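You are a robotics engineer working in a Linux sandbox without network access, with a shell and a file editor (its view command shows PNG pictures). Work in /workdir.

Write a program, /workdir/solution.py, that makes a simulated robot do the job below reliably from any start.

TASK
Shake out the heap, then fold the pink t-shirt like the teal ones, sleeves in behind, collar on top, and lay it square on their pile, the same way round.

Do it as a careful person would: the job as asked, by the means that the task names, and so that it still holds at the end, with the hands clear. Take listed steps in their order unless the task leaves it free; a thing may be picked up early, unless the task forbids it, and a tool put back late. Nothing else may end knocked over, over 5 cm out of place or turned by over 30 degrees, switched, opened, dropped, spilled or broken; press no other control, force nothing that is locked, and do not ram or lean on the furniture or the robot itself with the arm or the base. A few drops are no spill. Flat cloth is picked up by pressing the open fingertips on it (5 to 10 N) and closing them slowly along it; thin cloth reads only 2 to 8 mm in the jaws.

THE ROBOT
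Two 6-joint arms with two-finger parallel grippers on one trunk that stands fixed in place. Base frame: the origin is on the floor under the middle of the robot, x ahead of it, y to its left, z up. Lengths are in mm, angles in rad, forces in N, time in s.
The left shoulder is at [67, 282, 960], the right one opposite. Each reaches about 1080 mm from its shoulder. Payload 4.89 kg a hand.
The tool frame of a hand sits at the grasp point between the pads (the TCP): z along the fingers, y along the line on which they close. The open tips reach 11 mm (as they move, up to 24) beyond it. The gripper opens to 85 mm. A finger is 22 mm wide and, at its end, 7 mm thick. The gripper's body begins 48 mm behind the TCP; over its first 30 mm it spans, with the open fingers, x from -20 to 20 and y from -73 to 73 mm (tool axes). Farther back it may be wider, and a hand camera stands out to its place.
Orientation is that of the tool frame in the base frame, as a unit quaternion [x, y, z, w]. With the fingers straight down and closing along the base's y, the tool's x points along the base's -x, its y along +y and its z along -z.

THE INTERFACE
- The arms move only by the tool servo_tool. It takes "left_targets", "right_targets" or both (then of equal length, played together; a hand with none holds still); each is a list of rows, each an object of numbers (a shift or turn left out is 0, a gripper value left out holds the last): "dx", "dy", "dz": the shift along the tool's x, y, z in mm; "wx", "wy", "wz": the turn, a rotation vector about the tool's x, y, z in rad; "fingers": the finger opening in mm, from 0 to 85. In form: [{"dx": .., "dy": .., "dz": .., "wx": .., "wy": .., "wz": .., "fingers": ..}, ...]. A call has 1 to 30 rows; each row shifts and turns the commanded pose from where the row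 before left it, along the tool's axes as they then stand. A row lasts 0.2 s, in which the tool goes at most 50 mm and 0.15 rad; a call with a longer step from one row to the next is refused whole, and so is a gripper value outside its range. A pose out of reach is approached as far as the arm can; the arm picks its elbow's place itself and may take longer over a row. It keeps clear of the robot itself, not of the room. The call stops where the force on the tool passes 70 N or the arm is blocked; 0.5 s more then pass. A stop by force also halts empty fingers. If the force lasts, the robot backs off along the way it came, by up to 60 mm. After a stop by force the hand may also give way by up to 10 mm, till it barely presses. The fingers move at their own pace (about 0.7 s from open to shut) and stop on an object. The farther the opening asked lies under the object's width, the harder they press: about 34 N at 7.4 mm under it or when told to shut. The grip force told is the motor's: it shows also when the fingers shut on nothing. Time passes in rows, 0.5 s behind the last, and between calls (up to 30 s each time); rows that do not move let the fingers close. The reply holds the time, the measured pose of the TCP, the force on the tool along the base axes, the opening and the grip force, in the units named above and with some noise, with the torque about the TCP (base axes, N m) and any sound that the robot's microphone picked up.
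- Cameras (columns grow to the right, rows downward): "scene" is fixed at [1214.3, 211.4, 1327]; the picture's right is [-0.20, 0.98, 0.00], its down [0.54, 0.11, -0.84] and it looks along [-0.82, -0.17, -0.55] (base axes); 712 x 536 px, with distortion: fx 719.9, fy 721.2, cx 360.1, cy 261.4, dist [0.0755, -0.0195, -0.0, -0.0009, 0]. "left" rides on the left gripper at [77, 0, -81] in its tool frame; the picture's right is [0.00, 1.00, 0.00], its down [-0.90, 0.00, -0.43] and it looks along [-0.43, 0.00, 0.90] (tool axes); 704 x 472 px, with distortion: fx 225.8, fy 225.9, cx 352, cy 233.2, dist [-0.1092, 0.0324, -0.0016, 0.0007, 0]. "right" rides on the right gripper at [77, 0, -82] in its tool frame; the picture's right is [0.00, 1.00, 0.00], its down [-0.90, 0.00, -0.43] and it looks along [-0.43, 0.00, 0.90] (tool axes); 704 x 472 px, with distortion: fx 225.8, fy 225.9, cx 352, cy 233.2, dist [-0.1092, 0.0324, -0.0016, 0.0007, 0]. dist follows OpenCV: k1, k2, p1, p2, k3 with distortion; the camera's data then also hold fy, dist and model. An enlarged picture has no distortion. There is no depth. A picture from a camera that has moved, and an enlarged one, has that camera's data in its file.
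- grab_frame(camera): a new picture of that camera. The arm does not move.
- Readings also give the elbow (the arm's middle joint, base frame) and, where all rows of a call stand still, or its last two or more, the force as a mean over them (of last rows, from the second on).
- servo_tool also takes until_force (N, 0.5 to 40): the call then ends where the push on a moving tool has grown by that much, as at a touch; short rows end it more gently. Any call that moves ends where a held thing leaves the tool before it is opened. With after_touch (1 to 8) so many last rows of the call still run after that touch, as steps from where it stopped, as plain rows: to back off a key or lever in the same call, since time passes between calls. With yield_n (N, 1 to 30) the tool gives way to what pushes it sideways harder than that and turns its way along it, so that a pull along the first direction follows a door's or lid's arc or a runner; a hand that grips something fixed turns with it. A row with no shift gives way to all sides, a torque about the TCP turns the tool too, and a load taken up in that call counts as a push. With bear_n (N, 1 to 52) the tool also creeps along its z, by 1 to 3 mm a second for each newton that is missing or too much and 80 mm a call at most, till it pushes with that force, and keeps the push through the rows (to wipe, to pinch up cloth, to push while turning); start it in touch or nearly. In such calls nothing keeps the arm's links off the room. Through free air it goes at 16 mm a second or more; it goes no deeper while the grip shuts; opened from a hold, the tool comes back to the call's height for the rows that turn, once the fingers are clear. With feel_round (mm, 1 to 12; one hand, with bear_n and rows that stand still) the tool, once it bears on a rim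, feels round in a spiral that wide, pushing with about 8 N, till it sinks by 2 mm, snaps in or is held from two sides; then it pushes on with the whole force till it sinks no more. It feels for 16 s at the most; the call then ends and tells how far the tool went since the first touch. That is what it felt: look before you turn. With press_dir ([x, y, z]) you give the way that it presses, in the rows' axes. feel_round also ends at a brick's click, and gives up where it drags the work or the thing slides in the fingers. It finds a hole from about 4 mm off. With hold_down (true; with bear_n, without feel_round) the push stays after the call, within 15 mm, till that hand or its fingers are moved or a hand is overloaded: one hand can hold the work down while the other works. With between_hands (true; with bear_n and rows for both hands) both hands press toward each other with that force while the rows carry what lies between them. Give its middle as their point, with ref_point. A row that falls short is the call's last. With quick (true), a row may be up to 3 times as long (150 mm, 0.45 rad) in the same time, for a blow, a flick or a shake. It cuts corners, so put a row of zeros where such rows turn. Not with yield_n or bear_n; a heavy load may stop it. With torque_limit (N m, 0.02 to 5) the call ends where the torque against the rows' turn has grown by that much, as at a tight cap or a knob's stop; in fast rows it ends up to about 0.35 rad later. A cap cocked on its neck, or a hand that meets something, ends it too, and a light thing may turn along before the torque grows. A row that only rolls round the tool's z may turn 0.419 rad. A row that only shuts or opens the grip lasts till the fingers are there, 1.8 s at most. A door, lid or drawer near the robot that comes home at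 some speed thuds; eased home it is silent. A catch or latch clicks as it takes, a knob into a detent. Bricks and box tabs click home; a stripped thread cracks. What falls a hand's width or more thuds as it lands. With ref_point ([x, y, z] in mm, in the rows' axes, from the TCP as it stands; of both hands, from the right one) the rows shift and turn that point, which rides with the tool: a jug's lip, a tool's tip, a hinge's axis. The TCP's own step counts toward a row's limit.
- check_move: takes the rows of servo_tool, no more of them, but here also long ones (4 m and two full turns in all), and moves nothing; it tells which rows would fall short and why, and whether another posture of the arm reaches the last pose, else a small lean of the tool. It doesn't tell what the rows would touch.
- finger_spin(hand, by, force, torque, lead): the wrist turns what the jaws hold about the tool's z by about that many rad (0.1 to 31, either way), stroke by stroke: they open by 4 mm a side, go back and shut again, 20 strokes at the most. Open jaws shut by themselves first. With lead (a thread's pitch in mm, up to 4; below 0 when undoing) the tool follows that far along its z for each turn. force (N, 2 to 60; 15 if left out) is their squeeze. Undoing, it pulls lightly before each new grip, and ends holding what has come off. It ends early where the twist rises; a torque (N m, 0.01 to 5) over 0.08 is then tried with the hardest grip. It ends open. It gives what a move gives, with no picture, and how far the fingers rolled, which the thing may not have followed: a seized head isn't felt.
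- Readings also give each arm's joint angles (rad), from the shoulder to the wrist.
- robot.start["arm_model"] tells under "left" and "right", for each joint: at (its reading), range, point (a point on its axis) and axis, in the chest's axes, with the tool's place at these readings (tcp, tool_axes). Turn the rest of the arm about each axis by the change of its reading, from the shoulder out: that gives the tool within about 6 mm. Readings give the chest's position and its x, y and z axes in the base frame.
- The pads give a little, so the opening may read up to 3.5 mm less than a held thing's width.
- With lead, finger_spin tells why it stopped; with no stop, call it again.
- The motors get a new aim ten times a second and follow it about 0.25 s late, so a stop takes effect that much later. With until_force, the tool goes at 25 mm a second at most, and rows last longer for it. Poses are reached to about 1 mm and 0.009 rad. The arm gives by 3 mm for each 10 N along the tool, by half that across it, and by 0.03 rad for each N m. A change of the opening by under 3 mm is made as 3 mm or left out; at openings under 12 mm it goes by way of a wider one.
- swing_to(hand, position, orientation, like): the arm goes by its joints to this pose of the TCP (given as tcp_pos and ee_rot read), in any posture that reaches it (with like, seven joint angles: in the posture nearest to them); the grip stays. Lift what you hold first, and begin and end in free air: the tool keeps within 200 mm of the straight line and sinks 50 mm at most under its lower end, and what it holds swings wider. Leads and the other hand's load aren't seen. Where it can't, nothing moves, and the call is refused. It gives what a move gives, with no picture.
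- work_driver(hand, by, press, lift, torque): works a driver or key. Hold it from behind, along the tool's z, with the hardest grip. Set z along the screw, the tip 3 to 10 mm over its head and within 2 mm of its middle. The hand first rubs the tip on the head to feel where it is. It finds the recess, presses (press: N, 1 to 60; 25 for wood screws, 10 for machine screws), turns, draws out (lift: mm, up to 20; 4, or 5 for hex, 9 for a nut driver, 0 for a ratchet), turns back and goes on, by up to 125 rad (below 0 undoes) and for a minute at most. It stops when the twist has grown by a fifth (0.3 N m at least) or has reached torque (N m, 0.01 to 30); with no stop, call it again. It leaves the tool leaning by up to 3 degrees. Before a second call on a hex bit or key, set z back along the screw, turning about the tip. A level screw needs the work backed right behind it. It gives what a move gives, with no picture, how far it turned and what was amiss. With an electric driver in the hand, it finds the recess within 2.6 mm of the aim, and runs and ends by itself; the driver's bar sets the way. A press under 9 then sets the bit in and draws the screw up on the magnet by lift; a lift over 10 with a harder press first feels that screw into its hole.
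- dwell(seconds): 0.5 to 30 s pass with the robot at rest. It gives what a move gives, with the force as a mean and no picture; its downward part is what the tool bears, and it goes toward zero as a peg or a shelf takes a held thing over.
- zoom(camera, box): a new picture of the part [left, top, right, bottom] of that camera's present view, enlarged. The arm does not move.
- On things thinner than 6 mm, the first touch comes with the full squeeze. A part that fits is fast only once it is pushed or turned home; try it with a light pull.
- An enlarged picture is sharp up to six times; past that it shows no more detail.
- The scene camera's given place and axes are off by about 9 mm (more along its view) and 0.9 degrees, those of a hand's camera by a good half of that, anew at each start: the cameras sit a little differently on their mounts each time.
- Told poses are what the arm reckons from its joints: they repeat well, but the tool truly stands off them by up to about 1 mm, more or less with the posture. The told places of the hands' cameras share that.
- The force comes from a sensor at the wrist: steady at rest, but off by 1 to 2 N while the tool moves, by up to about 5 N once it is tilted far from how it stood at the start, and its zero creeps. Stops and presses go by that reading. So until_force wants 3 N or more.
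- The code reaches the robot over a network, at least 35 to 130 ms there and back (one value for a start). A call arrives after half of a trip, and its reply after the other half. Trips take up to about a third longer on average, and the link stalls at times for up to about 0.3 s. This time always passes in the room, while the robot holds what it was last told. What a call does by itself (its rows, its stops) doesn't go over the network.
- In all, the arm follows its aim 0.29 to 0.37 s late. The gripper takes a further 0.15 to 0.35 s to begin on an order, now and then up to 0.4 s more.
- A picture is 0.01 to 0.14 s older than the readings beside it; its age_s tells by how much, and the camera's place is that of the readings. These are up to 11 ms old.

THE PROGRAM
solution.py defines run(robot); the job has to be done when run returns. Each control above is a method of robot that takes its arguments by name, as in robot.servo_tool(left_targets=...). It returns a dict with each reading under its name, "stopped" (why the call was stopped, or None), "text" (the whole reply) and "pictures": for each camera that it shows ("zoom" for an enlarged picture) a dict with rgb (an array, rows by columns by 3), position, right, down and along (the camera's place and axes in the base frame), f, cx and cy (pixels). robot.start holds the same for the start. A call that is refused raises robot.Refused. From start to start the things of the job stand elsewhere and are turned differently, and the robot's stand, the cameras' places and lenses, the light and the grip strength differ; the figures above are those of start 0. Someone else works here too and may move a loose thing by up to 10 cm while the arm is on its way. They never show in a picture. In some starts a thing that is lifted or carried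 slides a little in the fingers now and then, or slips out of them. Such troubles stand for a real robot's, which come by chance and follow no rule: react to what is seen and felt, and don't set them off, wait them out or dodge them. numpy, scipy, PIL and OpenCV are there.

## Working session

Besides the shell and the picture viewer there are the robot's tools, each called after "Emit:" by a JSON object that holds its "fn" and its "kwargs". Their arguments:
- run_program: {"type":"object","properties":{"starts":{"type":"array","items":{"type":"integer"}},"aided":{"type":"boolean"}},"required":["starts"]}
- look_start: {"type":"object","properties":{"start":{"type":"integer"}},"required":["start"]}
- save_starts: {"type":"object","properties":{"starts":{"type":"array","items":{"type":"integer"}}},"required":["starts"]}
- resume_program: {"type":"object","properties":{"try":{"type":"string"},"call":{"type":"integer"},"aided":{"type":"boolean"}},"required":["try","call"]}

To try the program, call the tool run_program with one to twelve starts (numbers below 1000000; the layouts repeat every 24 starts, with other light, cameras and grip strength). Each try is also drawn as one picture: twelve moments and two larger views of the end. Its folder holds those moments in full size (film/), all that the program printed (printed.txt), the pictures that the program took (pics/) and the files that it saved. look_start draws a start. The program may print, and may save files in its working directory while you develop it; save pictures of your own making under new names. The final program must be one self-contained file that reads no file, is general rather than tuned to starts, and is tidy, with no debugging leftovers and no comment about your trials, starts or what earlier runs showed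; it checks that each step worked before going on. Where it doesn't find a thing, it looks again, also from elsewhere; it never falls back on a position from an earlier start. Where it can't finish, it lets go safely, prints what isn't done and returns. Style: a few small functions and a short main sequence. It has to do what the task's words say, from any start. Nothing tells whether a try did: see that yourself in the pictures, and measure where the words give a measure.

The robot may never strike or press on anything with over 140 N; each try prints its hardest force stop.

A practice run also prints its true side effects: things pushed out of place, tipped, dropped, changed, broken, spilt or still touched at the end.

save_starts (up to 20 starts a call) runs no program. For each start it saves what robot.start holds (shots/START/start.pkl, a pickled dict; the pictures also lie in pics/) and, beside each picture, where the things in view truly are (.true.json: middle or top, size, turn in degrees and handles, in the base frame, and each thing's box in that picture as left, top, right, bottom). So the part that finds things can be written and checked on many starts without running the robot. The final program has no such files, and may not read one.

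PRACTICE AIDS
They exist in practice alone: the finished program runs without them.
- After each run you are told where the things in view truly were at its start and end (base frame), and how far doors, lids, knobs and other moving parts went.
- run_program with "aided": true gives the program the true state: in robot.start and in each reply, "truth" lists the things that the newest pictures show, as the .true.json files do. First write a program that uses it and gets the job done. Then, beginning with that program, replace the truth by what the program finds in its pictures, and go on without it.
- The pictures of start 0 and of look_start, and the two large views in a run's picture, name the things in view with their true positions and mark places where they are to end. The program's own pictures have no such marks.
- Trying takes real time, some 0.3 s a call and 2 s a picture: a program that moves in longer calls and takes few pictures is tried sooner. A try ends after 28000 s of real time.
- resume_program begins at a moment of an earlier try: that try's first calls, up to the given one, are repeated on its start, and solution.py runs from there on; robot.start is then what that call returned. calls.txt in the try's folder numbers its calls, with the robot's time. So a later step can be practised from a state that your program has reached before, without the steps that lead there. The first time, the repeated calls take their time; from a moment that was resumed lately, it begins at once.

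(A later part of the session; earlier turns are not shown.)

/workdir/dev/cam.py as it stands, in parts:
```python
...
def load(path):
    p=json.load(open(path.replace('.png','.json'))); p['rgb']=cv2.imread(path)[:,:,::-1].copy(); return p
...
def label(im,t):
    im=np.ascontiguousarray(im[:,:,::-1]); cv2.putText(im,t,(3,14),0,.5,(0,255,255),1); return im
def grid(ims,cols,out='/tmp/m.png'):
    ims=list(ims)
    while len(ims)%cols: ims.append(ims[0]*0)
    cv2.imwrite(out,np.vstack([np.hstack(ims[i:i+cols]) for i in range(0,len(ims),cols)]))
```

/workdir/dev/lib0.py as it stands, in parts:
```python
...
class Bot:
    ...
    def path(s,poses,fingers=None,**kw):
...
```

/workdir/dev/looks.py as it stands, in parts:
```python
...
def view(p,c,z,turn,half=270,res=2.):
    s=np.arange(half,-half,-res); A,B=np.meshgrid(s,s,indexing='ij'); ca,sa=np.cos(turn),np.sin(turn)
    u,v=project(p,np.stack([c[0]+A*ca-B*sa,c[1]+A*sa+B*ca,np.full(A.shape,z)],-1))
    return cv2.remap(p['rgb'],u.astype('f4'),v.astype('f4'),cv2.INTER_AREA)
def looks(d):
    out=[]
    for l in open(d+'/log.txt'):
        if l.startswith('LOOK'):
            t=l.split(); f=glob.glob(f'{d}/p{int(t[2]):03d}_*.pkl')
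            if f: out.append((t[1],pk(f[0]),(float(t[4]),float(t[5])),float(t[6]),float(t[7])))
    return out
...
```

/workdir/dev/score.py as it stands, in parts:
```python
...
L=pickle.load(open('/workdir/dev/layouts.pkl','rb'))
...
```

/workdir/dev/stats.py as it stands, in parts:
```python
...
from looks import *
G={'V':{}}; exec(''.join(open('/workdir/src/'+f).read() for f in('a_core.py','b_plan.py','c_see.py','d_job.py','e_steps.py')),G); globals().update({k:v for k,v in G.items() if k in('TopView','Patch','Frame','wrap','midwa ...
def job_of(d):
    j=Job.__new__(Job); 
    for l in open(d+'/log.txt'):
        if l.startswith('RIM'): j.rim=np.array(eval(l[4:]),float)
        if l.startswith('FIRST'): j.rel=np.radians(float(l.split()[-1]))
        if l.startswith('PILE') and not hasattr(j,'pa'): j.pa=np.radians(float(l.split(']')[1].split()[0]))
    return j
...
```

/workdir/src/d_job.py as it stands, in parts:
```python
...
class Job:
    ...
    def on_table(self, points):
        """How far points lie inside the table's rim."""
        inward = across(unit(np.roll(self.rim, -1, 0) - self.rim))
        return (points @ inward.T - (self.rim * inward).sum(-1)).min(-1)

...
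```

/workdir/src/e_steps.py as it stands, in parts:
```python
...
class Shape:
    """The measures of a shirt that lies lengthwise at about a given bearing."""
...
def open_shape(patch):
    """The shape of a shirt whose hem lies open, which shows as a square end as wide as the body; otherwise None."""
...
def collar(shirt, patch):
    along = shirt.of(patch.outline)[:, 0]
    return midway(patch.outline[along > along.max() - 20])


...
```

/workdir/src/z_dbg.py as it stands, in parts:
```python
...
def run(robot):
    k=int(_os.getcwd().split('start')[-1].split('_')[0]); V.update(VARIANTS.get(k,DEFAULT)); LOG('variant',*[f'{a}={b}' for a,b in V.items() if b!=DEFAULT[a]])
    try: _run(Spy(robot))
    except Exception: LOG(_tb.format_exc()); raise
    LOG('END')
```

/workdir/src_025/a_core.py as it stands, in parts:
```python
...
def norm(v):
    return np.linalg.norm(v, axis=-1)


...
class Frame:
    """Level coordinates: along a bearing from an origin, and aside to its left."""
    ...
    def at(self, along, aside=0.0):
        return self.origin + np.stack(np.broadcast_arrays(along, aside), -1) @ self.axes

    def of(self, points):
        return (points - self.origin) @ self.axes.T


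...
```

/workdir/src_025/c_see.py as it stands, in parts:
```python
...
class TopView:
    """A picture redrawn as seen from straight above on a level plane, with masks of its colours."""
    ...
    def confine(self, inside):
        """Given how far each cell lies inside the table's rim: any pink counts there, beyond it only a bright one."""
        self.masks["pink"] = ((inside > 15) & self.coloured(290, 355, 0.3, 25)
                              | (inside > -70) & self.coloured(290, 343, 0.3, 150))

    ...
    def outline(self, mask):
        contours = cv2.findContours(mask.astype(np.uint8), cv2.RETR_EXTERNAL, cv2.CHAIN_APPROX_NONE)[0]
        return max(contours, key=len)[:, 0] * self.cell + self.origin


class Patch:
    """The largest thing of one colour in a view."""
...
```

View /tmp/m.png

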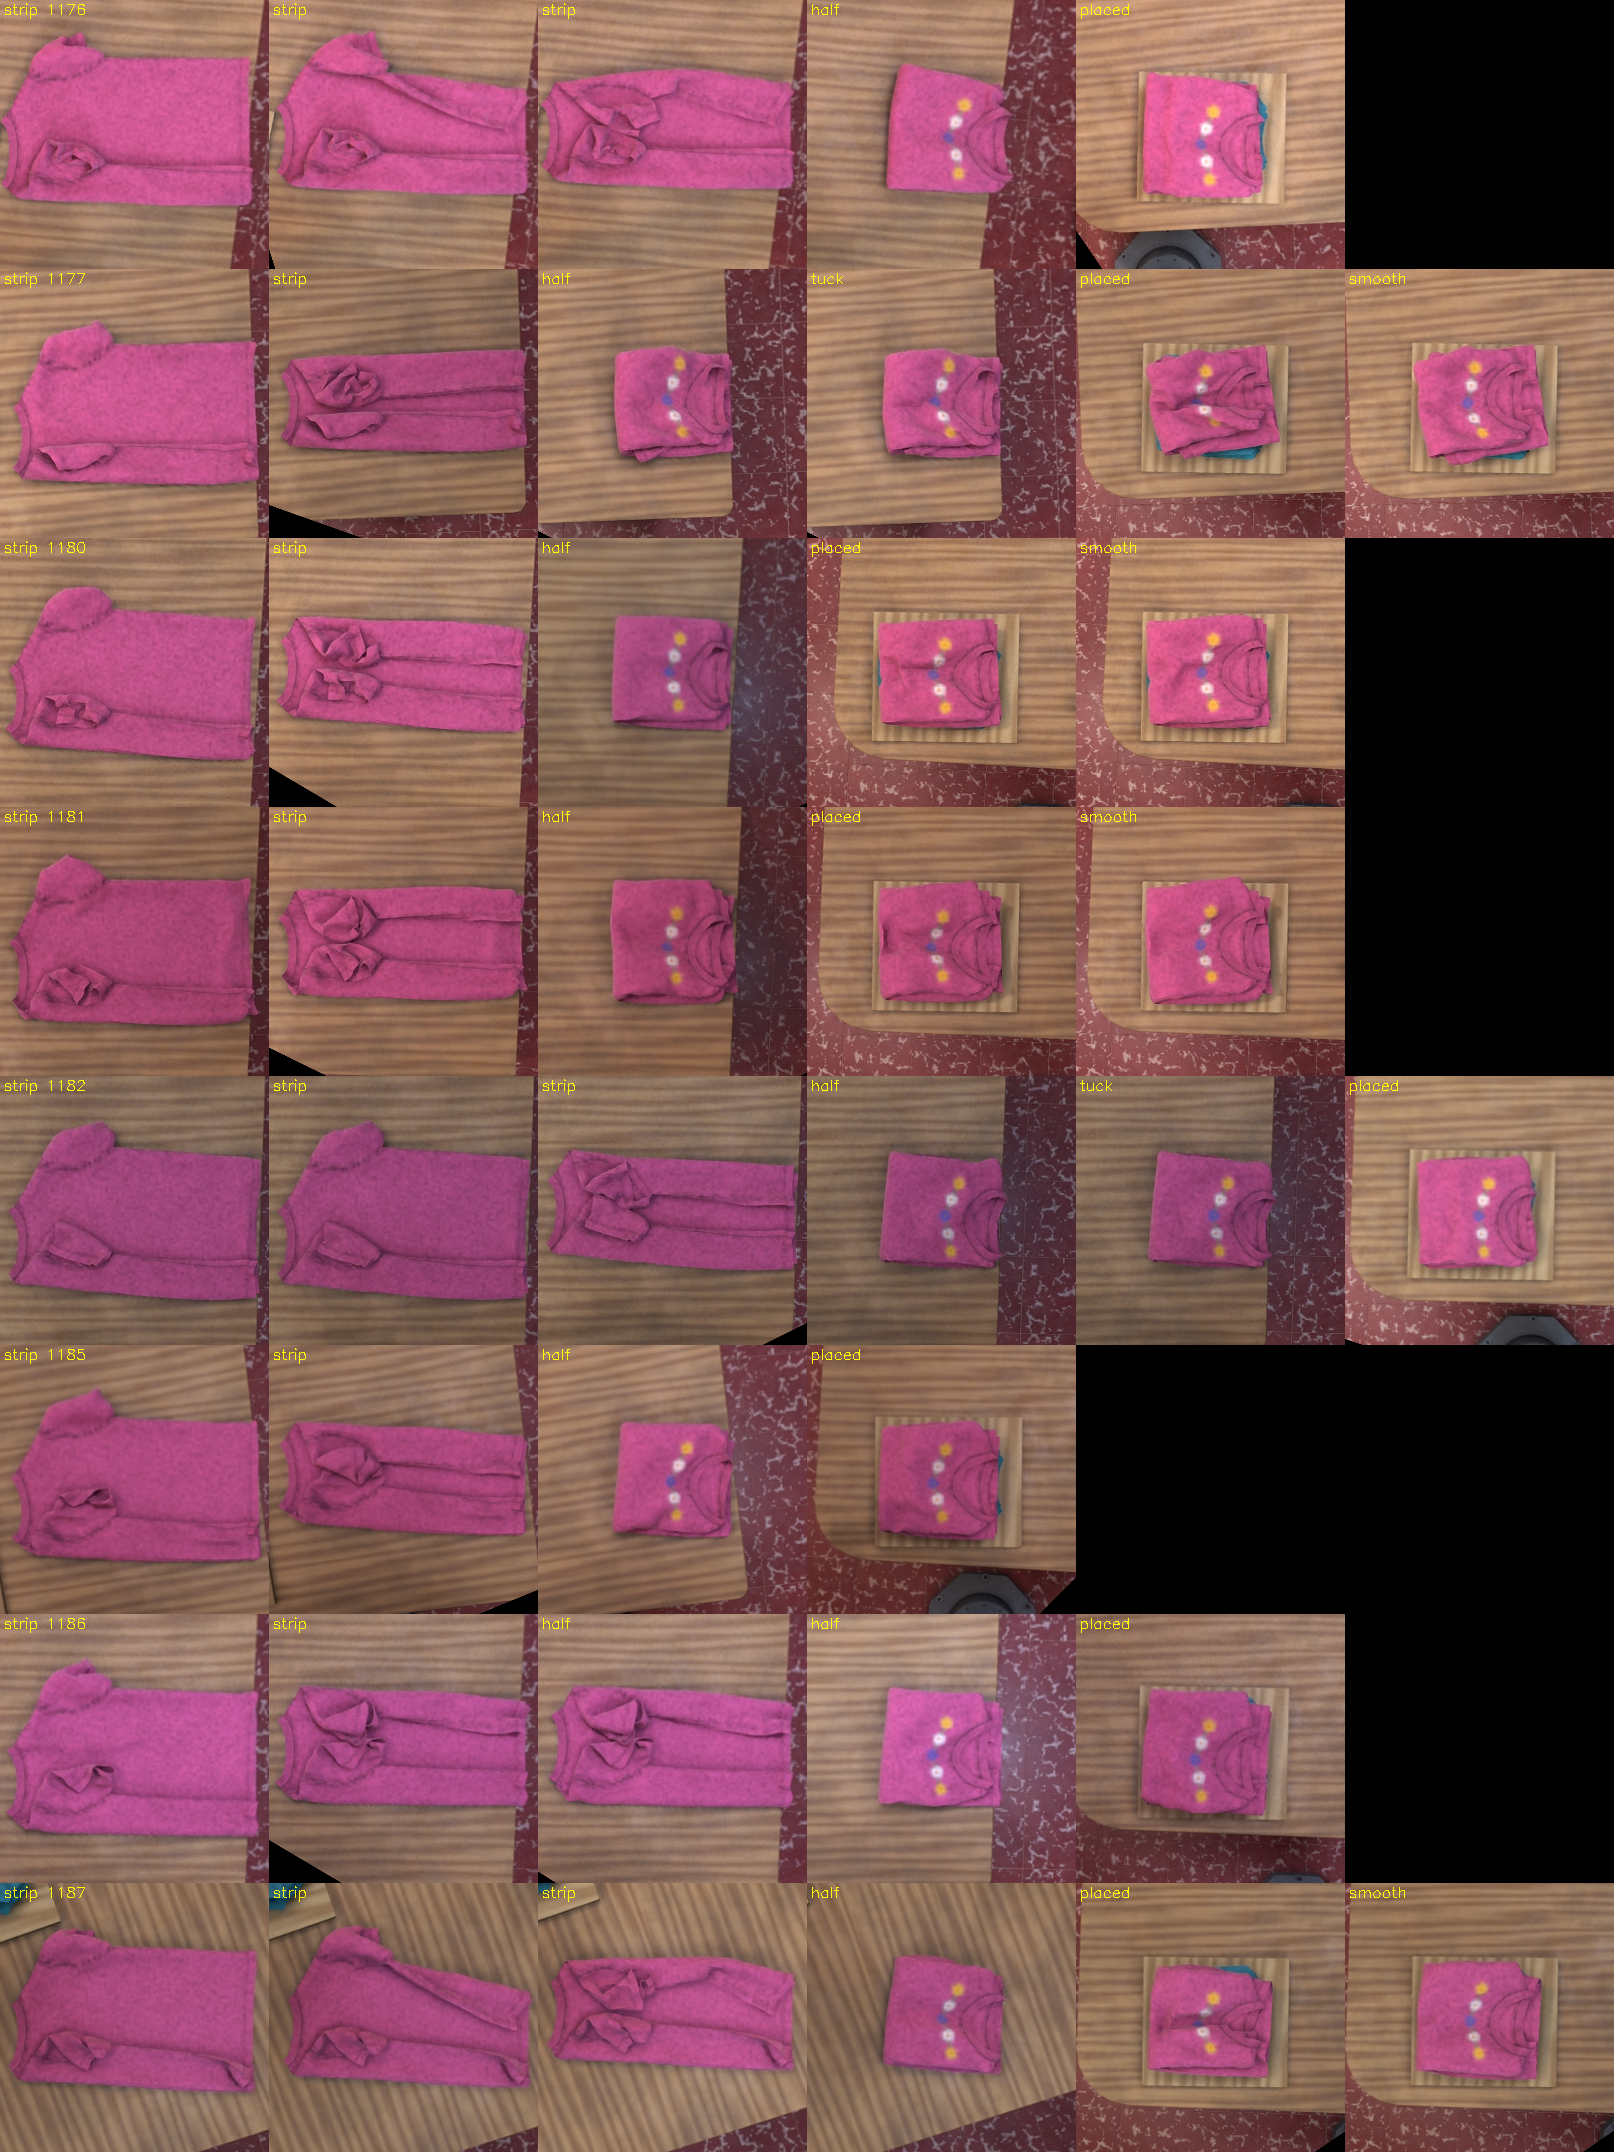

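```bash
cd /workdir && cat > /tmp/t12.py <<'E'
import glob,re,sys,subprocess,numpy as np
runs=sys.argv[1:]
sc={l.split()[0]:l for l in subprocess.run(['python','dev/score.py',*runs],capture_output=True,text=True).stdout.split('\n') if l}
R=[]
for r in runs:
  for d in glob.glob(f'runs/{r}_start*'):
    k=d.split('start')[1]; L=open(d+'/log.txt').read().split('\n')
    if 'placed' not in sc[k]: continue
    pile=[l for l in L if l.startswith('PILE')][0].split('[')[-1].strip(']')
    i=max(j for j,l in enumerate(L) if l=='STEP fold_in_half'); i0=max(j for j,l in enumerate(L) if l=='STEP fold_sides')
    m=[l for l in L[:i] if l.startswith('measure')][-1].split(' L ')[1]; m0=[l for l in L[:i0] if l.startswith('measure')][-1].split(' L ')[1]
    mv=[''.join(re.findall(r"\('(.)'",l))+':'+','.join(re.findall(r'lean([\d.]+)',l)) for l in L[i0:i] if l.startswith('MOVE')]
    w=[int(x) for x in re.findall(r'\d+x(\d+)',sc[k])]
    R.append((int(k)%24,k,pile,m0,m,w,mv))
for r in sorted(R): print(*r,sep=' | ')
E
python /tmp/t12.py 025 026 029; grep -h "TROUBLE\|DISTURBED" runs/029_start{1176,1177,1180,1181,1182,1185,1186,1187}/log.txt; grep -B8 DISTURBED runs/029_start118[26]/log.txt | cut -c1-200
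```

```text
0 | 1152 | 194. 180. | 395 W 296 all 421 flat | 392 W 177 all 184  | [193, 193] | ['rl:0.0,0.0', 'l:0.6', 'l:0.0']
0 | 1176 | 195. 181. | 399 W 298 all 395 flat | 400 W 181 all 193  | [203, 199] | ['rl:0.0,0.0', 'l:0.4', 'l:0.0']
1 | 1153 | 194. 177. | 385 W 287 all 405 flat | 384 W 162 all 167  | [171, 170] | ['rl:0.0,0.0', 'rl:0.6,0.8']
1 | 1177 | 194. 179. | 382 W 292 all 371 flat | 390 W 162 all 162  | [175, 185] | ['rl:0.0,0.0', 'rl:0.6,0.8']
2 | 1154 | 194. 180. | 387 W 288 all 375 flat | 388 W 166 all 171  | [168, 178] | ['rl:0.0,0.0', 'rl:0.0,0.8']
2 | 1178 | 191. 177. | 385 W 284 all 384 flat | 387 W 162 all 165  | [171, 174] | ['rl:0.0,0.0', 'rl:0.0,0.8']
3 | 1155 | 198. 182. | 397 W 291 all 416 flat | 387 W 171 all 183  | [186, 190] | ['lr:0.0,0.6', 'l:0.0', 'l:0.0']
3 | 1179 | 193. 178. | 387 W 289 all 413 flat | 386 W 162 all 172  | [176, 184] | ['lr:0.0,0.8', 'l:0.0', 'l:0.0']
4 | 1156 | 194. 180. | 379 W 286 all 350 flat | 388 W 159 all 165  | [173, 167] | ['rl:0.0,0.0', 'rl:0.2,0.0']
4 | 1180 | 194. 180. | 388 W 289 all 361 flat | 388 W 172 all 174  | [181, 181] | ['rl:0.0,0.0', 'rl:0.0,0.2']
5 | 1157 | 196. 181. | 395 W 290 all 402 flat | 394 W 178 all 182  | [198, 202] | ['rl:0.0,0.0', 'rl:0.6,0.4']
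5 | 1181 | 194. 180. | 381 W 287 all 365 flat | 387 W 182 all 184  | [201, 203] | ['rl:0.0,0.0', 'rl:0.6,0.4']
6 | 1158 | 196. 182. | 394 W 293 all 380 flat | 393 W 166 all 172  | [173, 174] | ['rl:0.0,0.0', 'rl:0.0,0.0']
6 | 1182 | 193. 178. | 398 W 294 all 397 flat | 398 W 172 all 176  | [179, 178] | ['rl:0.0,0.0', 'rl:0.0,0.0', 'rl:0.0,0.0']
7 | 1159 | 197. 179. | 389 W 289 all 411 flat | 389 W 161 all 164  | [171, 173] | ['rl:0.2,0.6', 'rl:0.0,0.0']
8 | 1160 | 194. 180. | 394 W 294 all 402 flat | 393 W 179 all 185  | [190, 190] | ['rl:0.0,0.0', 'l:0.0', 'l:0.0']
9 | 1161 | 192. 178. | 390 W 286 all 404 flat | 390 W 167 all 171  | [179, 188] | ['rl:0.0,0.0', 'rl:0.0,0.4']
9 | 1185 | 192. 178. | 396 W 290 all 418 flat | 394 W 165 all 172  | [184, 189] | ['rl:0.0,0.0', 'rl:0.0,0.4']
10 | 1162 | 198. 181. | 391 W 289 all 419 flat | 392 W 169 all 174  | [185, 195] | ['rl:0.0,0.0', 'rl:0.0,0.2']
10 | 1186 | 199. 184. | 399 W 294 all 426 flat | 398 W 177 all 188  | [187, 197] | ['rl:0.0,0.0', 'rl:0.0,0.2']
11 | 1163 | 198. 181. | 396 W 290 all 398 flat | 396 W 177 all 193  | [198, 201] | ['lr:0.2,0.0', 'l:0.0', 'l:0.0']
11 | 1187 | 195. 180. | 392 W 289 all 352 flat | 389 W 171 all 179  | [184, 189] | ['rl:0.0,0.0', 'l:0.0', 'l:0.0']
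12 | 1164 | 196. 182. | 388 W 285 all 386 flat | 387 W 166 all 170  | [180, 187] | ['rl:0.0,0.0', 'rl:0.0,0.4']
13 | 1165 | 194. 179. | 389 W 288 all 425 flat | 389 W 160 all 165  | [170, 173] | ['rl:0.0,0.0', 'rl:0.4,0.4']
14 | 1166 | 198. 183. | 399 W 296 all 400 flat | 397 W 171 all 174  | [173, 176] | ['rl:0.0,0.0', 'rl:0.4,0.4']
15 | 1167 | 195. 181. | 394 W 293 all 412 flat | 394 W 169 all 173  | [175, 183] | ['rl:0.0,0.0', 'rl:0.0,0.6']
16 | 1168 | 196. 181. | 383 W 284 all 371 flat | 385 W 160 all 167  | [179, 185] | ['rl:0.0,0.0', 'rl:0.0,0.2']
17 | 1169 | 198. 183. | 399 W 292 all 417 flat | 389 W 150 all 184  | [182, 184] | ['rl:0.0,0.0', 'lr:0.8,0.6']
18 | 1170 | 195. 181. | 392 W 289 all 357 flat | 391 W 178 all 181  | [192, 195] | ['rl:0.4,0.0', 'l:0.6', 'l:0.0']
19 | 1171 | 196. 181. | 394 W 292 all 417 flat | 392 W 170 all 173  | [177, 182] | ['rl:0.0,0.0', 'rl:0.0,0.0']
20 | 1172 | 196. 180. | 390 W 288 all 375 flat | 390 W 167 all 172  | [181, 180] | ['rl:0.0,0.0', 'rl:0.0,0.0']
21 | 1173 | 194. 180. | 381 W 288 all 417 flat | 384 W 161 all 165  | [169, 175] | ['rl:0.0,0.0', 'rl:0.0,0.8']
22 | 1174 | 196. 180. | 391 W 277 all 352 flat | 389 W 177 all 182  | [182, 180] | ['rl:0.2,0.0', 'l:0.2', 'l:0.0']
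23 | 1175 | 193. 180. | 388 W 286 all 393 flat | 387 W 165 all 170  | [184, 183] | ['rl:0.0,0.0', 'rl:0.0,0.6']
DISTURBED
TROUBLE in approach : the shirt was moved
TROUBLE in pinch : the shirt was moved
TROUBLE in pinch : the fingers did not catch the cloth
runs/029_start1182/log.txt-LOOK strip 68 at 665 -101 741 0.029 area 91185 print 0 right
runs/029_start1182/log.txt-69 grab_frame {'camera': 'scene'}
runs/029_start1182/log.txt-glance pink 48276 changed 19368
runs/029_start1182/log.txt-measure [ 638 -296] 87.0 L 398 W 233 all 274 
runs/029_start1182/log.txt-MOVE cost 0.1 [('r', [736, -260], [642, -256], 'lean0.0', 'twist0.00'), ('l', [784, -32], [618, -26], 'lean0.0', 'twist0.00')]
runs/029_start1182/log.txt-70 t 109.2 dt4 rows 6 l:[806.0, -33.1, 894.6] F[0.3, -0.9, 0.0] w43.9 g0.1 r:[758.1, -261.3, 895.3] F[0.0, 0.0, -0.4] w43.9 g0.1 
runs/029_start1182/log.txt-71 grab_frame {'camera': 'scene'}
runs/029_start1182/log.txt-glance pink 12069 changed 963
runs/029_start1182/log.txt:DISTURBED
```

```bash
cd /workdir && cat dev/score.py; ls runs/029_start1181 | grep -v "^p[0-9]"; python - <<'E'
import pickle,glob,re,numpy as np
L=pickle.load(open('/workdir/dev/layouts.pkl','rb'))
print(L[5]['things'].keys(), L[5]['things']['folded teal t-shirt'])
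num=lambda s:[float(x) for x in re.findall(r'-?\d+\.?\d*',s)]
D=[]
for f in sorted(glob.glob('runs/02[569]_start*/log.txt')):
    k=int(f.split('start')[1].split('/')[0]); t=L[k%24]['things']['folded teal t-shirt']
    P=[num(l) for l in open(f) if l.startswith('PILE')]
    a=np.radians(t['yaw']-90); ax=np.array([[np.cos(a),np.sin(a)],[-np.sin(a),np.cos(a)]])
    d=[np.r_[ax@(np.array(p[:2])-t['centre'][:2]),(p[2]-np.degrees(a)+180)%360-180,p[3],p[4]] for p in P]
    D.append(d[-1]); print(k,k%24,np.round(d[0],1),np.round(d[-1],1))
print(np.mean(D,0),np.std(D,0))
E
```

```text
"""final silhouette in the frame of the (start) top teal"""
import sys,re,pickle; sys.path.insert(0,'/workdir/dev')
from stats import *
G={}; exec(''.join(open('/workdir/src/'+f).read() for f in('a_core.py','b_plan.py','c_see.py')),G); globals().update({k:v for k,v in G.items() if k in('TopView','Patch','Frame','wrap','midway','bearing','norm')})
L=pickle.load(open('/workdir/dev/layouts.pkl','rb'))
def shape(P,ang):
    b,h=P.box(ang); q=b.of(P.points); 
    # protrusion: beyond the line where the width of the silhouette falls under 40 %
    pro=[]
    for ax in(0,1):
        for s in(1,-1):
            x=s*q[:,ax]; hist,e=np.histogram(x,np.arange(-150,151,3)); pro.append(x.max()-e[1:][hist>0.35*hist.max()].max())
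    return b,h,P.area/(4*h.prod()),pro
for n in sys.argv[1:]:
  for d in runs(n):
    s=int(d.split('start')[1].split('_')[0]); top=L[s%24]['things']['folded teal t-shirt']; T=Frame(top['centre'][:2],np.radians(top['yaw']-90)); out=f'{s} L{s%24:<2d}'
    LK=looks(d)
    for want,z in(('again',750),('placed',800)):
        c=[x for x in LK if x[0]==want or want=='placed' and x[0]=='smooth']
        if not c: continue
        tag,p,c,_,turn=c[-1]; v=TopView(p,c,z); v.confine(job_of(d).on_table(v.places)); P=Patch(v,'pink'); b,h,fill,pro=shape(P,turn+np.pi/2)
        out+=f' | {want} {2*h[0]:.0f}x{2*h[1]:.0f} fill {fill:.2f} out {max(pro):2.0f} print {np.ptp(b.of(P.print)[:,1]) if len(P.print) else 0:3.0f}'
        if want=='placed':
            q=T.of(P.outline); e=[-q[:,0].min()-99.5,q[:,0].max()-99.5,-q[:,1].min()-90,q[:,1].max()-90]
            out+=' turn %4.1f edges collar %3.0f fold %3.0f far %3.0f near %3.0f'%(np.degrees(wrap(b.angle-T.angle)),*e)
    print(out,var(d))
calls.txt
film
film.png
log.txt
pics
printed.txt
solution.py
dict_keys(['pink t-shirt', 'folded teal t-shirt', 'laundry board']) {'name': 'folded teal t-shirt', 'centre': [701.0, 478.0, 779.0], 'size': [180.0, 199.0, 20.0], 'yaw': -177.0, 'tilt': 0, 'foot_top_z': [769.0, 790.0], 'box': [435, 197, 561, 290]}
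1153 1 [ -1.2   4.1  -0.6 194.  177. ] [ -1.7   3.7  -0.6 194.  179. ]
1156 4 [  3.1   4.4  -0.5 194.  180. ] [  1.5   3.4  -0.5 193.  179. ]
1157 5 [  1.3   2.3   0.  196.  181. ] [ 1.30e+00  2.20e+00 -1.00e-01  1.96e+02  1.81e+02]
1161 9 [  2.    3.6   0.7 192.  178. ] [  1.9   3.7   0.7 192.  179. ]
1162 10 [ -1.8   3.9  -0.8 198.  181. ] [ -2.1   3.8  -0.9 197.  182. ]
1165 13 [ -0.5   5.1   0.  194.  179. ] [ -0.5   4.9  -0.2 194.  179. ]
1167 15 [ -0.5   4.1  -1.4 195.  181. ] [ -0.9   4.1  -1.3 195.  181. ]
1168 16 [ -1.6   1.8  -0.9 196.  181. ] [ -2.9   2.1  -0.9 196.  181. ]
1169 17 [ -0.4   2.8  -0.6 198.  183. ] [ -0.5   2.7  -0.5 198.  183. ]
1172 20 [ -0.3   3.6  -0.6 196.  180. ] [  0.9   5.1  -0.4 196.  181. ]
1173 21 [ -0.6   1.8  -0.7 194.  180. ] [ -1.2   0.9  -0.8 195.  180. ]
1175 23 [  2.1   3.    0.  193.  180. ] [  1.9   3.4   0.  193.  180. ]
1152 0 [  1.    3.4   0.4 194.  180. ] [1.60e+00 2.80e+00 1.00e-01 1.94e+02 1.79e+02]
1154 2 [ 1.20e+00  2.30e+00 -1.00e-01  1.94e+02  1.80e+02] [  0.9   2.1  -0.4 194.  180. ]
1155 3 [ -1.2   3.   -0.2 198.  182. ] [-9.00e-01  2.70e+00 -1.00e-01  1.97e+02  1.81e+02]
1158 6 [ -0.5   3.4  -0.7 196.  182. ] [ -0.7   3.2  -0.6 196.  181. ]
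1159 7 [ -0.9   5.4   0.  197.  179. ] [ -1.    5.2   0.  197.  179. ]
1160 8 [ -0.8   4.4  -0.4 194.  180. ] [ -0.8   3.9  -0.5 195.  180. ]
1163 11 [ -1.2   2.3  -0.9 198.  181. ] [ -0.9   1.5  -0.9 198.  181. ]
1164 12 [  0.9   3.5  -0.8 196.  182. ] [ -0.7   2.9  -0.7 196.  182. ]
1166 14 [  1.2   2.2  -0.4 198.  183. ] [  1.    1.9  -0.4 198.  182. ]
1170 18 [ -1.8   3.8  -1.  195.  181. ] [ -2.4   4.3  -0.9 196.  181. ]
1171 19 [  0.3   4.   -1.1 196.  181. ] [ -0.2   4.2  -1.  196.  181. ]
1174 22 [ -1.4   3.7  -0.4 196.  180. ] [ -1.4   3.9  -0.5 196.  180. ]
1176 0 [ 1.00e-01  6.80e+00 -8.00e-01  1.95e+02  1.81e+02] [ -0.2   3.3  -0.8 194.  180. ]
1177 1 [ 5.00e-01  4.20e+00 -1.00e-01  1.94e+02  1.79e+02] [-2.00e-01  4.40e+00 -1.00e-01  1.95e+02  1.79e+02]
1178 2 [1.60e+00 4.00e+00 1.00e-01 1.91e+02 1.77e+02] [-15.4  -7.1  -2.5 190.  178. ]
1179 3 [ -0.6   2.4  -0.8 193.  178. ] [ -0.6   2.9  -0.8 193.  178. ]
1180 4 [ -0.2   4.4  -0.5 194.  180. ] [  0.3   4.8  -0.5 194.  179. ]
1181 5 [  0.4   3.8  -0.6 194.  180. ] [  0.3   3.9  -0.6 195.  180. ]
1182 6 [ -1.1   4.2  -0.3 193.  178. ] [ -1.4   3.6  -0.3 193.  179. ]
1183 7 [  0.    2.5  -0.8 197.  180. ] [  0.    2.5  -0.8 197.  180. ]
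1184 8 [  0.6   2.7  -0.3 193.  180. ] [  0.6   2.7  -0.3 193.  180. ]
1185 9 [  1.    3.7  -0.6 192.  178. ] [  0.7   4.2  -0.6 192.  178. ]
1186 10 [  0.8   3.8  -0.7 199.  184. ] [ 1.00e-01  3.10e+00 -8.00e-01  1.99e+02  1.84e+02]
1187 11 [ -0.3   3.6  -0.9 195.  180. ] [ -0.9   3.3  -0.9 196.  180. ]
[ -0.68455564   3.05725616  -0.56666667 195.08333333 180.19444444] [2.75420663 1.97386332 0.50110988 1.94900259 1.35029718]
```

```bash
cd /workdir && cat > /tmp/t13.py <<'E'
import sys,re,pickle; sys.path.insert(0,'/workdir/dev')
from stats import *
G={}; exec(''.join(open('/workdir/src/'+f).read() for f in('a_core.py','b_plan.py','c_see.py','d_job.py','e_steps.py')),G); globals().update({k:v for k,v in G.items() if k in('TopView','Patch','Frame','wrap','midway','bearing','norm','Shape','collar')})
rows=[]
for n in sys.argv[1:]:
  for d in runs(n):
    s=int(d.split('start')[1]); LK=looks(d); job=job_of(d)
    tags=[x[0] for x in LK]
    if 'strip' not in tags: continue
    def patch(x,z):
        v=TopView(x[1],x[2],z); v.confine(job.on_table(v.places)); return Patch(v,'pink')
    i=tags.index('strip'); flat=Shape(patch(LK[i-1],742),LK[i-1][4]+np.pi/2); F=flat.frame
    strips=[patch(x,744) for x in LK if x[0]=='strip']
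    def edges(P):
        a,b=F.of(P.outline).T
        return np.array([[b[abs(a-t)<8].max(),-b[abs(a-t)<8].min()] for t in(40,170,290)])
    e0=edges(flat.patch); e1=edges(strips[0]); e2=edges(strips[-1])
    first=0 if e1[1,0]<e1[1,1] else 1
    c=[F.of(collar(F,P))[1]*(1-2*first) for P in(flat.patch,strips[0],strips[-1])]
    L=open(d+'/log.txt').read(); seg=L[L.rindex('STEP fold_sides'):L.rindex('STEP fold_in_half')].split('\n')
    mv=[''.join(re.findall(r"\('(.)'",l))+':'+','.join(re.findall(r'lean([\d.]+)',l)) for l in seg if l.startswith('MOVE')]
    rows.append((s%24,s,first,e1[:,first],e2[:,first],e2[:,1-first],np.array(c),e2.sum(1),mv))
for r in sorted(rows,key=lambda r:(':' in r[-1][-1][:2],r[0])): print('L%-2d %d side%d first'%r[:3],np.int32(r[3]),'then',np.int32(r[4]),'second',np.int32(r[5]),'collar',np.int32(r[6]),'W',np.int32(r[7]),*r[8])
for one in(0,1):
    R=[r for r in rows if (':' in r[-1][-1][:2])==one]
    for j,nm in zip(range(3,8),('first','then','second','collar','W')): print(one,nm,np.round(np.mean([r[j] for r in R],0),1),np.round(np.std([r[j] for r in R],0),1))
E
python /tmp/t13.py 025 026 029
```

```text
L1  1153 side0 first [83 82 77] then [82 81 76] second [80 78 80] collar [ 3 -1  0] W [162 160 157] rl:0.0,0.0 rl:0.6,0.8
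L1  1177 side0 first [81 77 70] then [81 78 71] second [80 80 81] collar [ 0 -8 -5] W [162 159 152] rl:0.0,0.0 rl:0.6,0.8
L2  1154 side0 first [84 86 80] then [83 88 82] second [83 74 64] collar [ 0 -1  5] W [167 163 147] rl:0.0,0.0 rl:0.0,0.8
L2  1178 side0 first [85 84 82] then [84 84 82] second [80 72 64] collar [-1 -2  5] W [164 156 147] rl:0.0,0.0 rl:0.0,0.8
L4  1156 side0 first [76 79 78] then [75 78 77] second [82 83 79] collar [4 0 3] W [157 161 157] rl:0.0,0.0 rl:0.2,0.0
L4  1180 side0 first [84 84 82] then [84 84 81] second [86 86 82] collar [5 0 0] W [171 171 163] rl:0.0,0.0 rl:0.0,0.2
L5  1157 side0 first [84 84 81] then [89 87 81] second [89 92 89] collar [1 0 1] W [178 180 171] rl:0.0,0.0 rl:0.6,0.4
L5  1181 side0 first [88 87 82] then [89 87 81] second [89 93 91] collar [ 0 -3 -2] W [178 180 173] rl:0.0,0.0 rl:0.6,0.4
L6  1158 side0 first [81 82 81] then [82 83 82] second [82 85 85] collar [6 0 2] W [165 168 168] rl:0.0,0.0 rl:0.0,0.0
L6  1182 side0 first [85 87 85] then [86 88 86] second [84 84 82] collar [8 8 7] W [171 173 168] rl:0.0,0.0 rl:0.0,0.0 rl:0.0,0.0
L7  1159 side0 first [80 76 68] then [79 75 67] second [81 81 78] collar [ 3 -5 -3] W [161 157 146] rl:0.2,0.6 rl:0.0,0.0
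L9  1161 side0 first [77 79 78] then [78 82 85] second [88 85 74] collar [-9 -6  3] W [166 168 160] rl:0.0,0.0 rl:0.0,0.4
L9  1185 side0 first [78 82 80] then [79 79 72] second [83 91 94] collar [ -7  -7 -14] W [162 171 167] rl:0.0,0.0 rl:0.0,0.4
L10 1162 side0 first [82 82 83] then [82 83 83] second [85 87 88] collar [ 4 -2 -2] W [168 171 172] rl:0.0,0.0 rl:0.0,0.2
L10 1186 side0 first [84 85 87] then [85 88 90] second [88 95 96] collar [ 2 -1  4] W [174 184 186] rl:0.0,0.0 rl:0.0,0.2
L12 1164 side0 first [78 81 80] then [78 80 80] second [87 85 85] collar [ 4 -2 -2] W [165 166 165] rl:0.0,0.0 rl:0.0,0.4
L13 1165 side0 first [78 80 79] then [81 77 72] second [78 85 85] collar [ 0 -2 -6] W [160 163 157] rl:0.0,0.0 rl:0.4,0.4
L14 1166 side0 first [80 84 83] then [82 86 83] second [86 85 78] collar [ 0 -2  0] W [169 172 162] rl:0.0,0.0 rl:0.4,0.4
L15 1167 side0 first [81 83 83] then [81 83 83] second [86 87 87] collar [-8 -9 -4] W [168 171 171] rl:0.0,0.0 rl:0.0,0.6
L16 1168 side0 first [78 80 76] then [77 79 76] second [80 84 86] collar [3 0 3] W [158 164 162] rl:0.0,0.0 rl:0.0,0.2
L17 1169 side0 first [82 82 82] then [86 85 74] second [66 80 99] collar [ 5  5 -3] W [153 166 174] rl:0.0,0.0 lr:0.8,0.6
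L19 1171 side0 first [80 80 81] then [82 80 81] second [87 88 88] collar [5 2 0] W [169 168 169] rl:0.0,0.0 rl:0.0,0.0
L20 1172 side0 first [82 87 88] then [82 87 88] second [83 80 78] collar [0 0 2] W [166 168 166] rl:0.0,0.0 rl:0.0,0.0
L21 1173 side0 first [78 79 78] then [77 79 79] second [83 81 81] collar [3 1 1] W [161 161 160] rl:0.0,0.0 rl:0.0,0.8
L23 1175 side0 first [80 84 80] then [81 85 81] second [80 84 85] collar [-1 -1  0] W [162 169 166] rl:0.0,0.0 rl:0.0,0.6
L0  1152 side0 first [82 80 76] then [83 82 81] second [91 99 89] collar [ 1 -3 -2] W [174 182 170] rl:0.0,0.0 l:0.6 l:0.0
L0  1176 side0 first [89 85 79] then [90 87 80] second [ 87 105  99] collar [ 0 -5 -6] W [177 192 179] rl:0.0,0.0 l:0.4 l:0.0
L3  1155 side0 first [83 82 75] then [83 83 76] second [80 97 85] collar [12  7 10] W [163 181 161] lr:0.0,0.6 l:0.0 l:0.0
L3  1179 side0 first [75 78 73] then [75 78 74] second [79 91 82] collar [-2 -6 -1] W [154 170 157] lr:0.0,0.8 l:0.0 l:0.0
L8  1160 side0 first [87 83 76] then [87 85 79] second [88 97 88] collar [-2 -6 -2] W [176 182 168] rl:0.0,0.0 l:0.0 l:0.0
L11 1163 side0 first [87 92 89] then [87 93 90] second [80 98 88] collar [ 8 12 11] W [168 192 179] lr:0.2,0.0 l:0.0 l:0.0
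L11 1187 side0 first [82 81 78] then [82 81 78] second [82 95 89] collar [7 1 2] W [165 176 167] rl:0.0,0.0 l:0.0 l:0.0
L18 1170 side0 first [91 86 79] then [91 87 78] second [86 93 88] collar [-4 -4 -3] W [178 180 166] rl:0.4,0.0 l:0.6 l:0.0
L22 1174 side0 first [88 87 83] then [89 87 83] second [83 87 79] collar [ 0 -1  2] W [172 175 162] rl:0.2,0.0 l:0.2 l:0.0
0 first [81.8 82.8 80.7] [2.9 3.  4.2]
0 then [82.4 83.2 80.3] [3.5 3.8 5.3]
0 second [83.6 84.8 83.6] [4.7 5.4 8.1]
0 collar [ 1.3 -1.5 -0.1] [4.4 3.9 4.7]
0 W [165.9 168.  163.9] [6.  6.9 9.2]
1 first [85.7 84.3 79.2] [4.6 4.  4.6]
1 then [85.6 85.3 80.3] [4.7 4.1 4.4]
1 second [84.5 96.3 87.9] [4.  4.9 5.2]
1 collar [ 2.1 -0.7  1.1] [5.5 6.2 5.9]
1 W [170.1 181.6 168.3] [7.5 6.8 7.1]
```

```bash
cd /workdir && grep -n -B7 -A7 "did not get to its place" runs/029_start1178/log.txt | cut -c1-330 | head -40; grep -n "force on\|70 N" runs/029_start1178/log.txt | cut -c1-300; grep -B12 "did not catch" runs/029_start1186/log.txt | cut -c1-220
```

```text
293-glance pink 44532 changed 333
294-STEP shake_out
295-FIRST [ 715 -225] rel -65
296-MOVE cost 8.1 [('l', [582, -332], [836, 22], 'lean0.6', 'twist-0.50'), ('r', [614, -99], [964, -345], 'lean0.2', 'twist0.50')]
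297-route legs 2
298-188 t 368.2 dt12 rows 10 l:[563.1, -339.3, 888.0] F[-0.3, -0.5, 0.3] w45.0 g0.0 r:[645.4, -140.1, 888.1] F[-0.2, -0.4, -0.6] w45.0 g0.1 
299-189 t 369.1 dt1 rows 1 l:[564.6, -339.2, 889.2] F[-0.9, -0.7, -0.5] w45.0 g0.1 r:[626.2, -111.5, 892.5] F[0.3, 0.1, -1.0] w45.0 g0.2 
300:TROUBLE in travel : a hand did not get to its place
301:TROUBLE in approach : a hand did not get to its place
302:TROUBLE in pinch : a hand did not get to its place
303:TROUBLE in shake_out : a hand did not get to its place
304-route legs 2
305-190 t 370.7 dt2 rows 13 l:[560.9, -333.5, 890.2] F[-0.2, -0.9, -0.1] w70.1 g0.1 r:[628.6, -113.7, 899.4] F[-0.1, -0.1, -1.1] w70.1 g0.0 
306-route legs 2
307-191 t 374.7 dt4 rows 12 l:[474.2, 292.4, 1085.5] F[-0.9, -0.6, -0.4] w70.1 g0.0 r:[701.3, -213.2, 1178.2] F[0.0, -1.3, -0.5] w70.1 g0.1 
308-192 zoom {'camera': 'right', 'box': [150, 0, 550, 290]}
309-LOOK laid 192 at 697 -212 739 0.072 area 52582 print 348 right
310-193 grab_frame {'camera': 'scene'}
13:10 t 16.5 dt10 rows 30 l:[695.5, 136.4, 812.1] F[-0.2, -0.2, 0.2] w0.0 g22.6 stopped in row 30 (left hand): the force on the tool changed by as much as was asked; the commanded pose now lies on the row's line, as far along as t
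18:14 t 24.1 dt5 rows 30 l:[623.3, 345.4, 764.1] F[0.0, 0.2, 0.1] w0.0 g22.0 stopped in row 18 (left hand): the force on the tool changed by as much as was asked; the commanded pose now lies on the row's line, as far along as t
87:56 t 101.9 dt90 rows 15 l:[588.8, -287.9, 1062.6] F[3.4, 1.9, -1.6] w3.1 g28.9 r:[889.6, -357.5, 1058.9] F[-1.0, 0.5, -1.9] w2.5 g11.6 stopped in row 15 (right hand): the force on the tool passed its limit at 70 N (the readings are from after the stop); the commanded pose is now the m
118:75 t 130.7 dt40 rows 4 l:[507.7, -313.2, 1083.1] F[5.0, 1.1, -1.1] w6.8 g17.4 r:[884.1, -399.2, 1084.7] F[-4.6, 0.7, -0.7] w5.3 g5.7 stopped in row 3 (left hand): the force on the tool changed by as much as was asked; the commanded pose now lies on the row's line, as far along as th
141:90 t 158.4 dt26 rows 9 l:[555.3, -321.3, 1083.1] F[9.3, -0.4, -0.9] w7.8 g21.3 r:[834.1, -388.1, 1085.3] F[-9.2, 0.8, -0.8] w3.7 g29.1 stopped in row 2 (left hand): the force on the tool changed by as much as was asked; the commanded pose now lies on the row's line, as far along as th
164:105 t 184.0 dt28 rows 9 l:[512.8, -310.5, 1084.9] F[2.5, 1.2, -0.8] w8.1 g20.0 r:[874.7, -396.2, 1084.9] F[-1.7, 0.4, -0.8] w4.0 g28.3 stopped in row 7 (left hand): the force on the tool changed by as much as was asked; the commanded pose now lies on the row's line, as far along as th
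187:120 t 213.6 dt12 rows 9 l:[549.1, -318.0, 1083.9] F[3.7, 1.2, -0.7] w4.3 g4.3 r:[840.2, -389.7, 1082.5] F[-2.9, 0.2, -1.0] w4.3 g17.3 stopped in row 3 (left hand): the force on the tool changed by as much as was asked; the commanded pose now lies on the row's line, as far along as th
235:150 t 277.0 dt12 rows 4 l:[522.3, -315.8, 1086.8] F[2.3, 1.6, -0.7] w4.0 g2.6 r:[873.5, -392.8, 1085.8] F[-2.6, 0.0, -0.5] w3.7 g28.7 stopped in row 2 (left hand): the force on the tool passed its limit at 70 N (the readings are from after the stop); the commanded pose is now the mea
258:165 t 316.6 dt9 rows 9 l:[561.8, -320.6, 1081.9] F[14.2, -1.3, -1.7] w3.1 g28.7 r:[831.5, -387.1, 1082.5] F[-14.1, 2.5, -0.4] w3.7 g28.4 stopped in row 2 (right hand): the force on the tool changed by as much as was asked; the commanded pose now lies on the row's line, as far along as t
281:180 t 343.0 dt7 rows 9 l:[556.9, -320.0, 1084.6] F[10.0, -0.1, -1.1] w2.8 g28.9 r:[835.0, -385.1, 1085.2] F[-9.8, 1.4, -0.2] w4.3 g29.1 stopped in row 2 (right hand): the force on the tool changed by as much as was asked; the commanded pose now lies on the row's line, as far along as t
348:216 t 429.6 dt15 rows 4 l:[607.4, -9.0, 1203.7] F[1.1, 0.8, -0.9] w2.8 g28.8 r:[876.8, -2.7, 1198.0] F[-1.2, -0.5, -0.8] w2.5 g28.9 stopped in row 4 (left hand): the force on the tool changed by as much as was asked; the commanded pose now lies on the row's line, as far along as th
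89 t 142.2 dt32 rows 2 r:[627.0, 215.6, 796.5] F[1.0, -0.7, 0.2] w34.8 g0.1 
90 t 143.3 dt18 rows 2 r:[626.7, 215.6, 781.4] F[0.8, -0.5, 0.5] w34.8 g0.1 
91 t 144.4 dt18 rows 2 r:[626.7, 216.2, 765.9] F[-0.5, -2.2, 8.6] w35.1 g1.1 
92 t 145.7 dt21 rows 3 r:[632.0, 199.1, 767.5] F[1.0, -2.3, 10.0] w0.0 g17.0 
93 t 146.6 dt15 rows 1 r:[632.0, 199.1, 767.5] F[1.2, -2.3, 9.5] w0.0 g17.3 
94 t 147.7 dt19 rows 2 r:[627.0, 209.5, 795.1] F[0.9, -0.4, -0.1] w34.8 g0.0 
95 t 148.8 dt16 rows 2 r:[626.8, 209.9, 780.5] F[1.2, -0.9, 0.2] w34.8 g0.0 
96 t 149.9 dt16 rows 2 r:[627.1, 209.5, 765.9] F[-0.9, -2.0, 11.2] w35.5 g1.4 
97 t 151.1 dt21 rows 3 r:[631.8, 193.8, 767.7] F[-0.5, -0.7, 11.2] w0.0 g19.6 
98 t 152.0 dt20 rows 1 r:[631.8, 193.7, 767.7] F[-0.6, -0.6, 11.0] w0.0 g20.0 
99 t 154.5 dt47 rows 1 l:[785.7, 190.2, 767.3] F[0.6, 0.7, 0.9] w26.0 g0.1 r:[631.5, 193.9, 768.5] F[0.5, -0.7, 0.7] w26.0 g0.0 
100 t 156.4 dt20 rows 2 l:[784.6, 190.5, 893.1] F[1.4, 0.3, 0.5] w26.0 g0.1 r:[633.0, 193.2, 890.6] F[0.6, -0.9, 0.4] w26.0 g0.1 
TROUBLE in pinch : the fingers did not catch the cloth
```

```bash
cd /workdir && cat > /tmp/t14.py <<'E'
import sys,re,pickle,time; sys.path.insert(0,'/workdir/dev')
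from stats import *
from looks import view
G={}; exec(''.join(open('/workdir/src/'+f).read() for f in('a_core.py','b_plan.py','c_see.py','d_job.py','e_steps.py')),G); globals().update({k:v for k,v in G.items() if k in('TopView','Patch','Frame','wrap','midway','bearing','norm','Shape','collar','open_shape','heading')})
import os
if not os.path.exists('/tmp/patches.pkl'):
  out=[]
  for d in ['029_start1178','029_start1179','029_start1183','029_start1184','024_start1131','024_start1130','024_start1142','024_start1146','024_start1147','024_start1150']:
    d='/workdir/runs/'+d
    if not os.path.exists(d): continue
    job=job_of(d)
    for x in looks(d):
        if x[0] not in('laid','flat'): continue
        v=TopView(x[1],x[2],742); v.confine(job.on_table(v.places))
        try: P=Patch(v,'pink')
        except Exception: continue
        out.append((d[-4:],dict(P.__dict__),view(x[1],x[2],742,x[4],300,2.4),x[2],x[4]))
  pickle.dump(out,open('/tmp/patches.pkl','wb'))
out=pickle.load(open('/tmp/patches.pkl','rb')); print(len(out))
print([(o[0],int(o[1]['area']/1000)) for o in out])
E
python /tmp/t14.py; sed -n 1,40p dev/cam.py
```

```text
89
[('1178', 31), ('1178', 25), ('1178', 59), ('1178', 66), ('1178', 56), ('1178', 56), ('1178', 30), ('1178', 59), ('1178', 55), ('1178', 52), ('1178', 52), ('1178', 75), ('1178', 110), ('1179', 31), ('1179', 33), ('1179', 33), ('1179', 33), ('1179', 81), ('1179', 116), ('1183', 84), ('1183', 27), ('1183', 50), ('1183', 50), ('1183', 48), ('1183', 97), ('1183', 93), ('1183', 80), ('1183', 75), ('1183', 81), ('1183', 81), ('1183', 93), ('1183', 93), ('1183', 90), ('1183', 60), ('1183', 55), ('1183', 52), ('1183', 38), ('1183', 30), ('1184', 81), ('1184', 36), ('1184', 36), ('1184', 36), ('1184', 37), ('1184', 37), ('1184', 27), ('1184',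 33), ('1184', 37), ('1184', 39), ('1184', 39), ('1184', 87), ('1184', 80), ('1184', 84), ('1184', 81), ('1184', 99), ('1184', 92), ('1184', 91), ('1184', 86), ('1131', 85), ('1131', 112), ('1131', 61), ('1131', 51), ('1131', 25), ('1131', 32), ('1131', 37), ('1131', 80), ('1131', 73), ('1131', 50), ('1131', 49), ('1131', 63), ('1131', 69), ('1131', 73), ('1131', 78), ('1130', 89), ('1130', 120), ('1130', 24), ('1130', 68), ('1130', 77), ('1130', 122), ('1130', 72), ('1130', 89), ('1130', 80), ('1142', 81), ('1142', 117), ('1146', 83), ('1146', 114), ('1147', 84), ('1147', 117), ('1150', 81), ('1150', 112)]
import numpy as np, cv2, json, pickle
def project(p, P):
    P=np.asarray(P,float); d=P-np.asarray(p['position'])
    z=d@np.asarray(p['along']); x=d@np.asarray(p['right'])/z; y=d@np.asarray(p['down'])/z
    k1,k2,p1,p2,k3=p.get('dist',np.zeros(5)) if p.get('dist') is not None else np.zeros(5)
    r2=x*x+y*y; s=1+k1*r2+k2*r2*r2+k3*r2**3
    xd=x*s+2*p1*x*y+p2*(r2+2*x*x); yd=y*s+p1*(r2+2*y*y)+2*p2*x*y
    u=p['f']*xd+p['cx']; v=p.get('fy',p['f'])*yd+p['cy']
    bad=(z<=1)|(r2>6)
    return np.where(bad,-1,u),np.where(bad,-1,v)
def top(p,z,x0=100,x1=1400,y0=-500,y1=1100,res=2):
    # image up = +x, image left = +y
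    xs=np.arange(x1,x0,-res); ys=np.arange(y1,y0,-res)
    X,Y=np.meshgrid(xs,ys,indexing='ij')
    u,v=project(p,np.stack([X,Y,np.full(X.shape,z)],-1))
    return cv2.remap(p['rgb'],u.astype('f4'),v.astype('f4'),cv2.INTER_LINEAR)
def load(path):
    p=json.load(open(path.replace('.png','.json'))); p['rgb']=cv2.imread(path)[:,:,::-1].copy(); return p
import glob,os
def pk(path):
    p=pickle.load(open(path,'rb')); p['rgb']=cv2.imdecode(p['rgb'],1); return p
def topc(p,c,half=280,res=1.,z=742):
    return top(p,z,c[0]-half,c[0]+half,c[1]-half,c[1]+half,res)
def label(im,t):
    im=np.ascontiguousarray(im[:,:,::-1]); cv2.putText(im,t,(3,14),0,.5,(0,255,255),1); return im
def grid(ims,cols,out='/tmp/m.png'):
    ims=list(ims)
    while len(ims)%cols: ims.append(ims[0]*0)
    cv2.imwrite(out,np.vstack([np.hstack(ims[i:i+cols]) for i in range(0,len(ims),cols)]))
```

```bash
cd /workdir && cat > /tmp/t15.py <<'E'
exec(open('/tmp/t14.py').read().split("print([")[0])
LENGTH,BODY,SLEEVE=395.,150.,235.
HALF=np.array([(0,BODY-4),(235,BODY-4),(225,SLEEVE-35),(300,SLEEVE),(365,BODY-4),(LENGTH,50)])
OUT=np.vstack([HALF,HALF[::-1]*[1,-1]])
def fit(patch):
    cell,half=5,600
    shirt=cv2.fillPoly(np.zeros((240,240),np.uint8),[np.int32((OUT[:,::-1]+half)/cell)],1)
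    inside,outside=(cell*ndimage.distance_transform_edt(shirt==k) for k in(1,0))
    match=np.exp(-(inside+outside)/18)-outside/80
    spots=np.mgrid[80:320:10,-120:121:10].reshape(2,-1).T
    def options():
        for angle in np.radians(np.arange(0,360,5)):
            frame=Frame(patch.middle,angle)
            cells=np.int32((frame.of(patch.outline[::10])+spots[:,None]+half)/cell).clip(0,239)
            scores=match[cells[...,0],cells[...,1]].mean(1)
            yield scores.max(),Frame(frame.at(*-spots[scores.argmax()]),angle)
    return max(options(),key=lambda o:o[0])
from scipy import ndimage
ims=[]
for name,D,im,c,turn in out:
    P=Patch.__new__(Patch); P.__dict__.update(D)
    if not 46000<P.area<105000 or name in('1146','1147','1150'): continue
    t=time.time(); s,F=fit(P); t=time.time()-t
    px=lambda Q:np.int32((300-Frame(c,turn).of(Q))[...,::-1]/2.4)
    im=label(im,f'{name} {P.area/1000:.0f} s{s:.2f} {"OPEN" if open_shape(P) else ""}')
    cv2.polylines(im,[px(F.at(*OUT.T))],True,(255,255,255),1)
    for col,marks in(((0,255,0),F.at(290,np.array([SLEEVE,-SLEEVE])+[40,-40])),((255,0,0),F.at(-20,np.array([170,-170])))):
        for m in marks: cv2.circle(im,tuple(map(int,px(P.outline[norm(P.outline-m).argmin()]))),4,col,-1)
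    ims.append(im)
print(t,len(ims)); grid(ims,8)
E
python /tmp/t15.py
```

```text
89
0.12230277061462402 53
```

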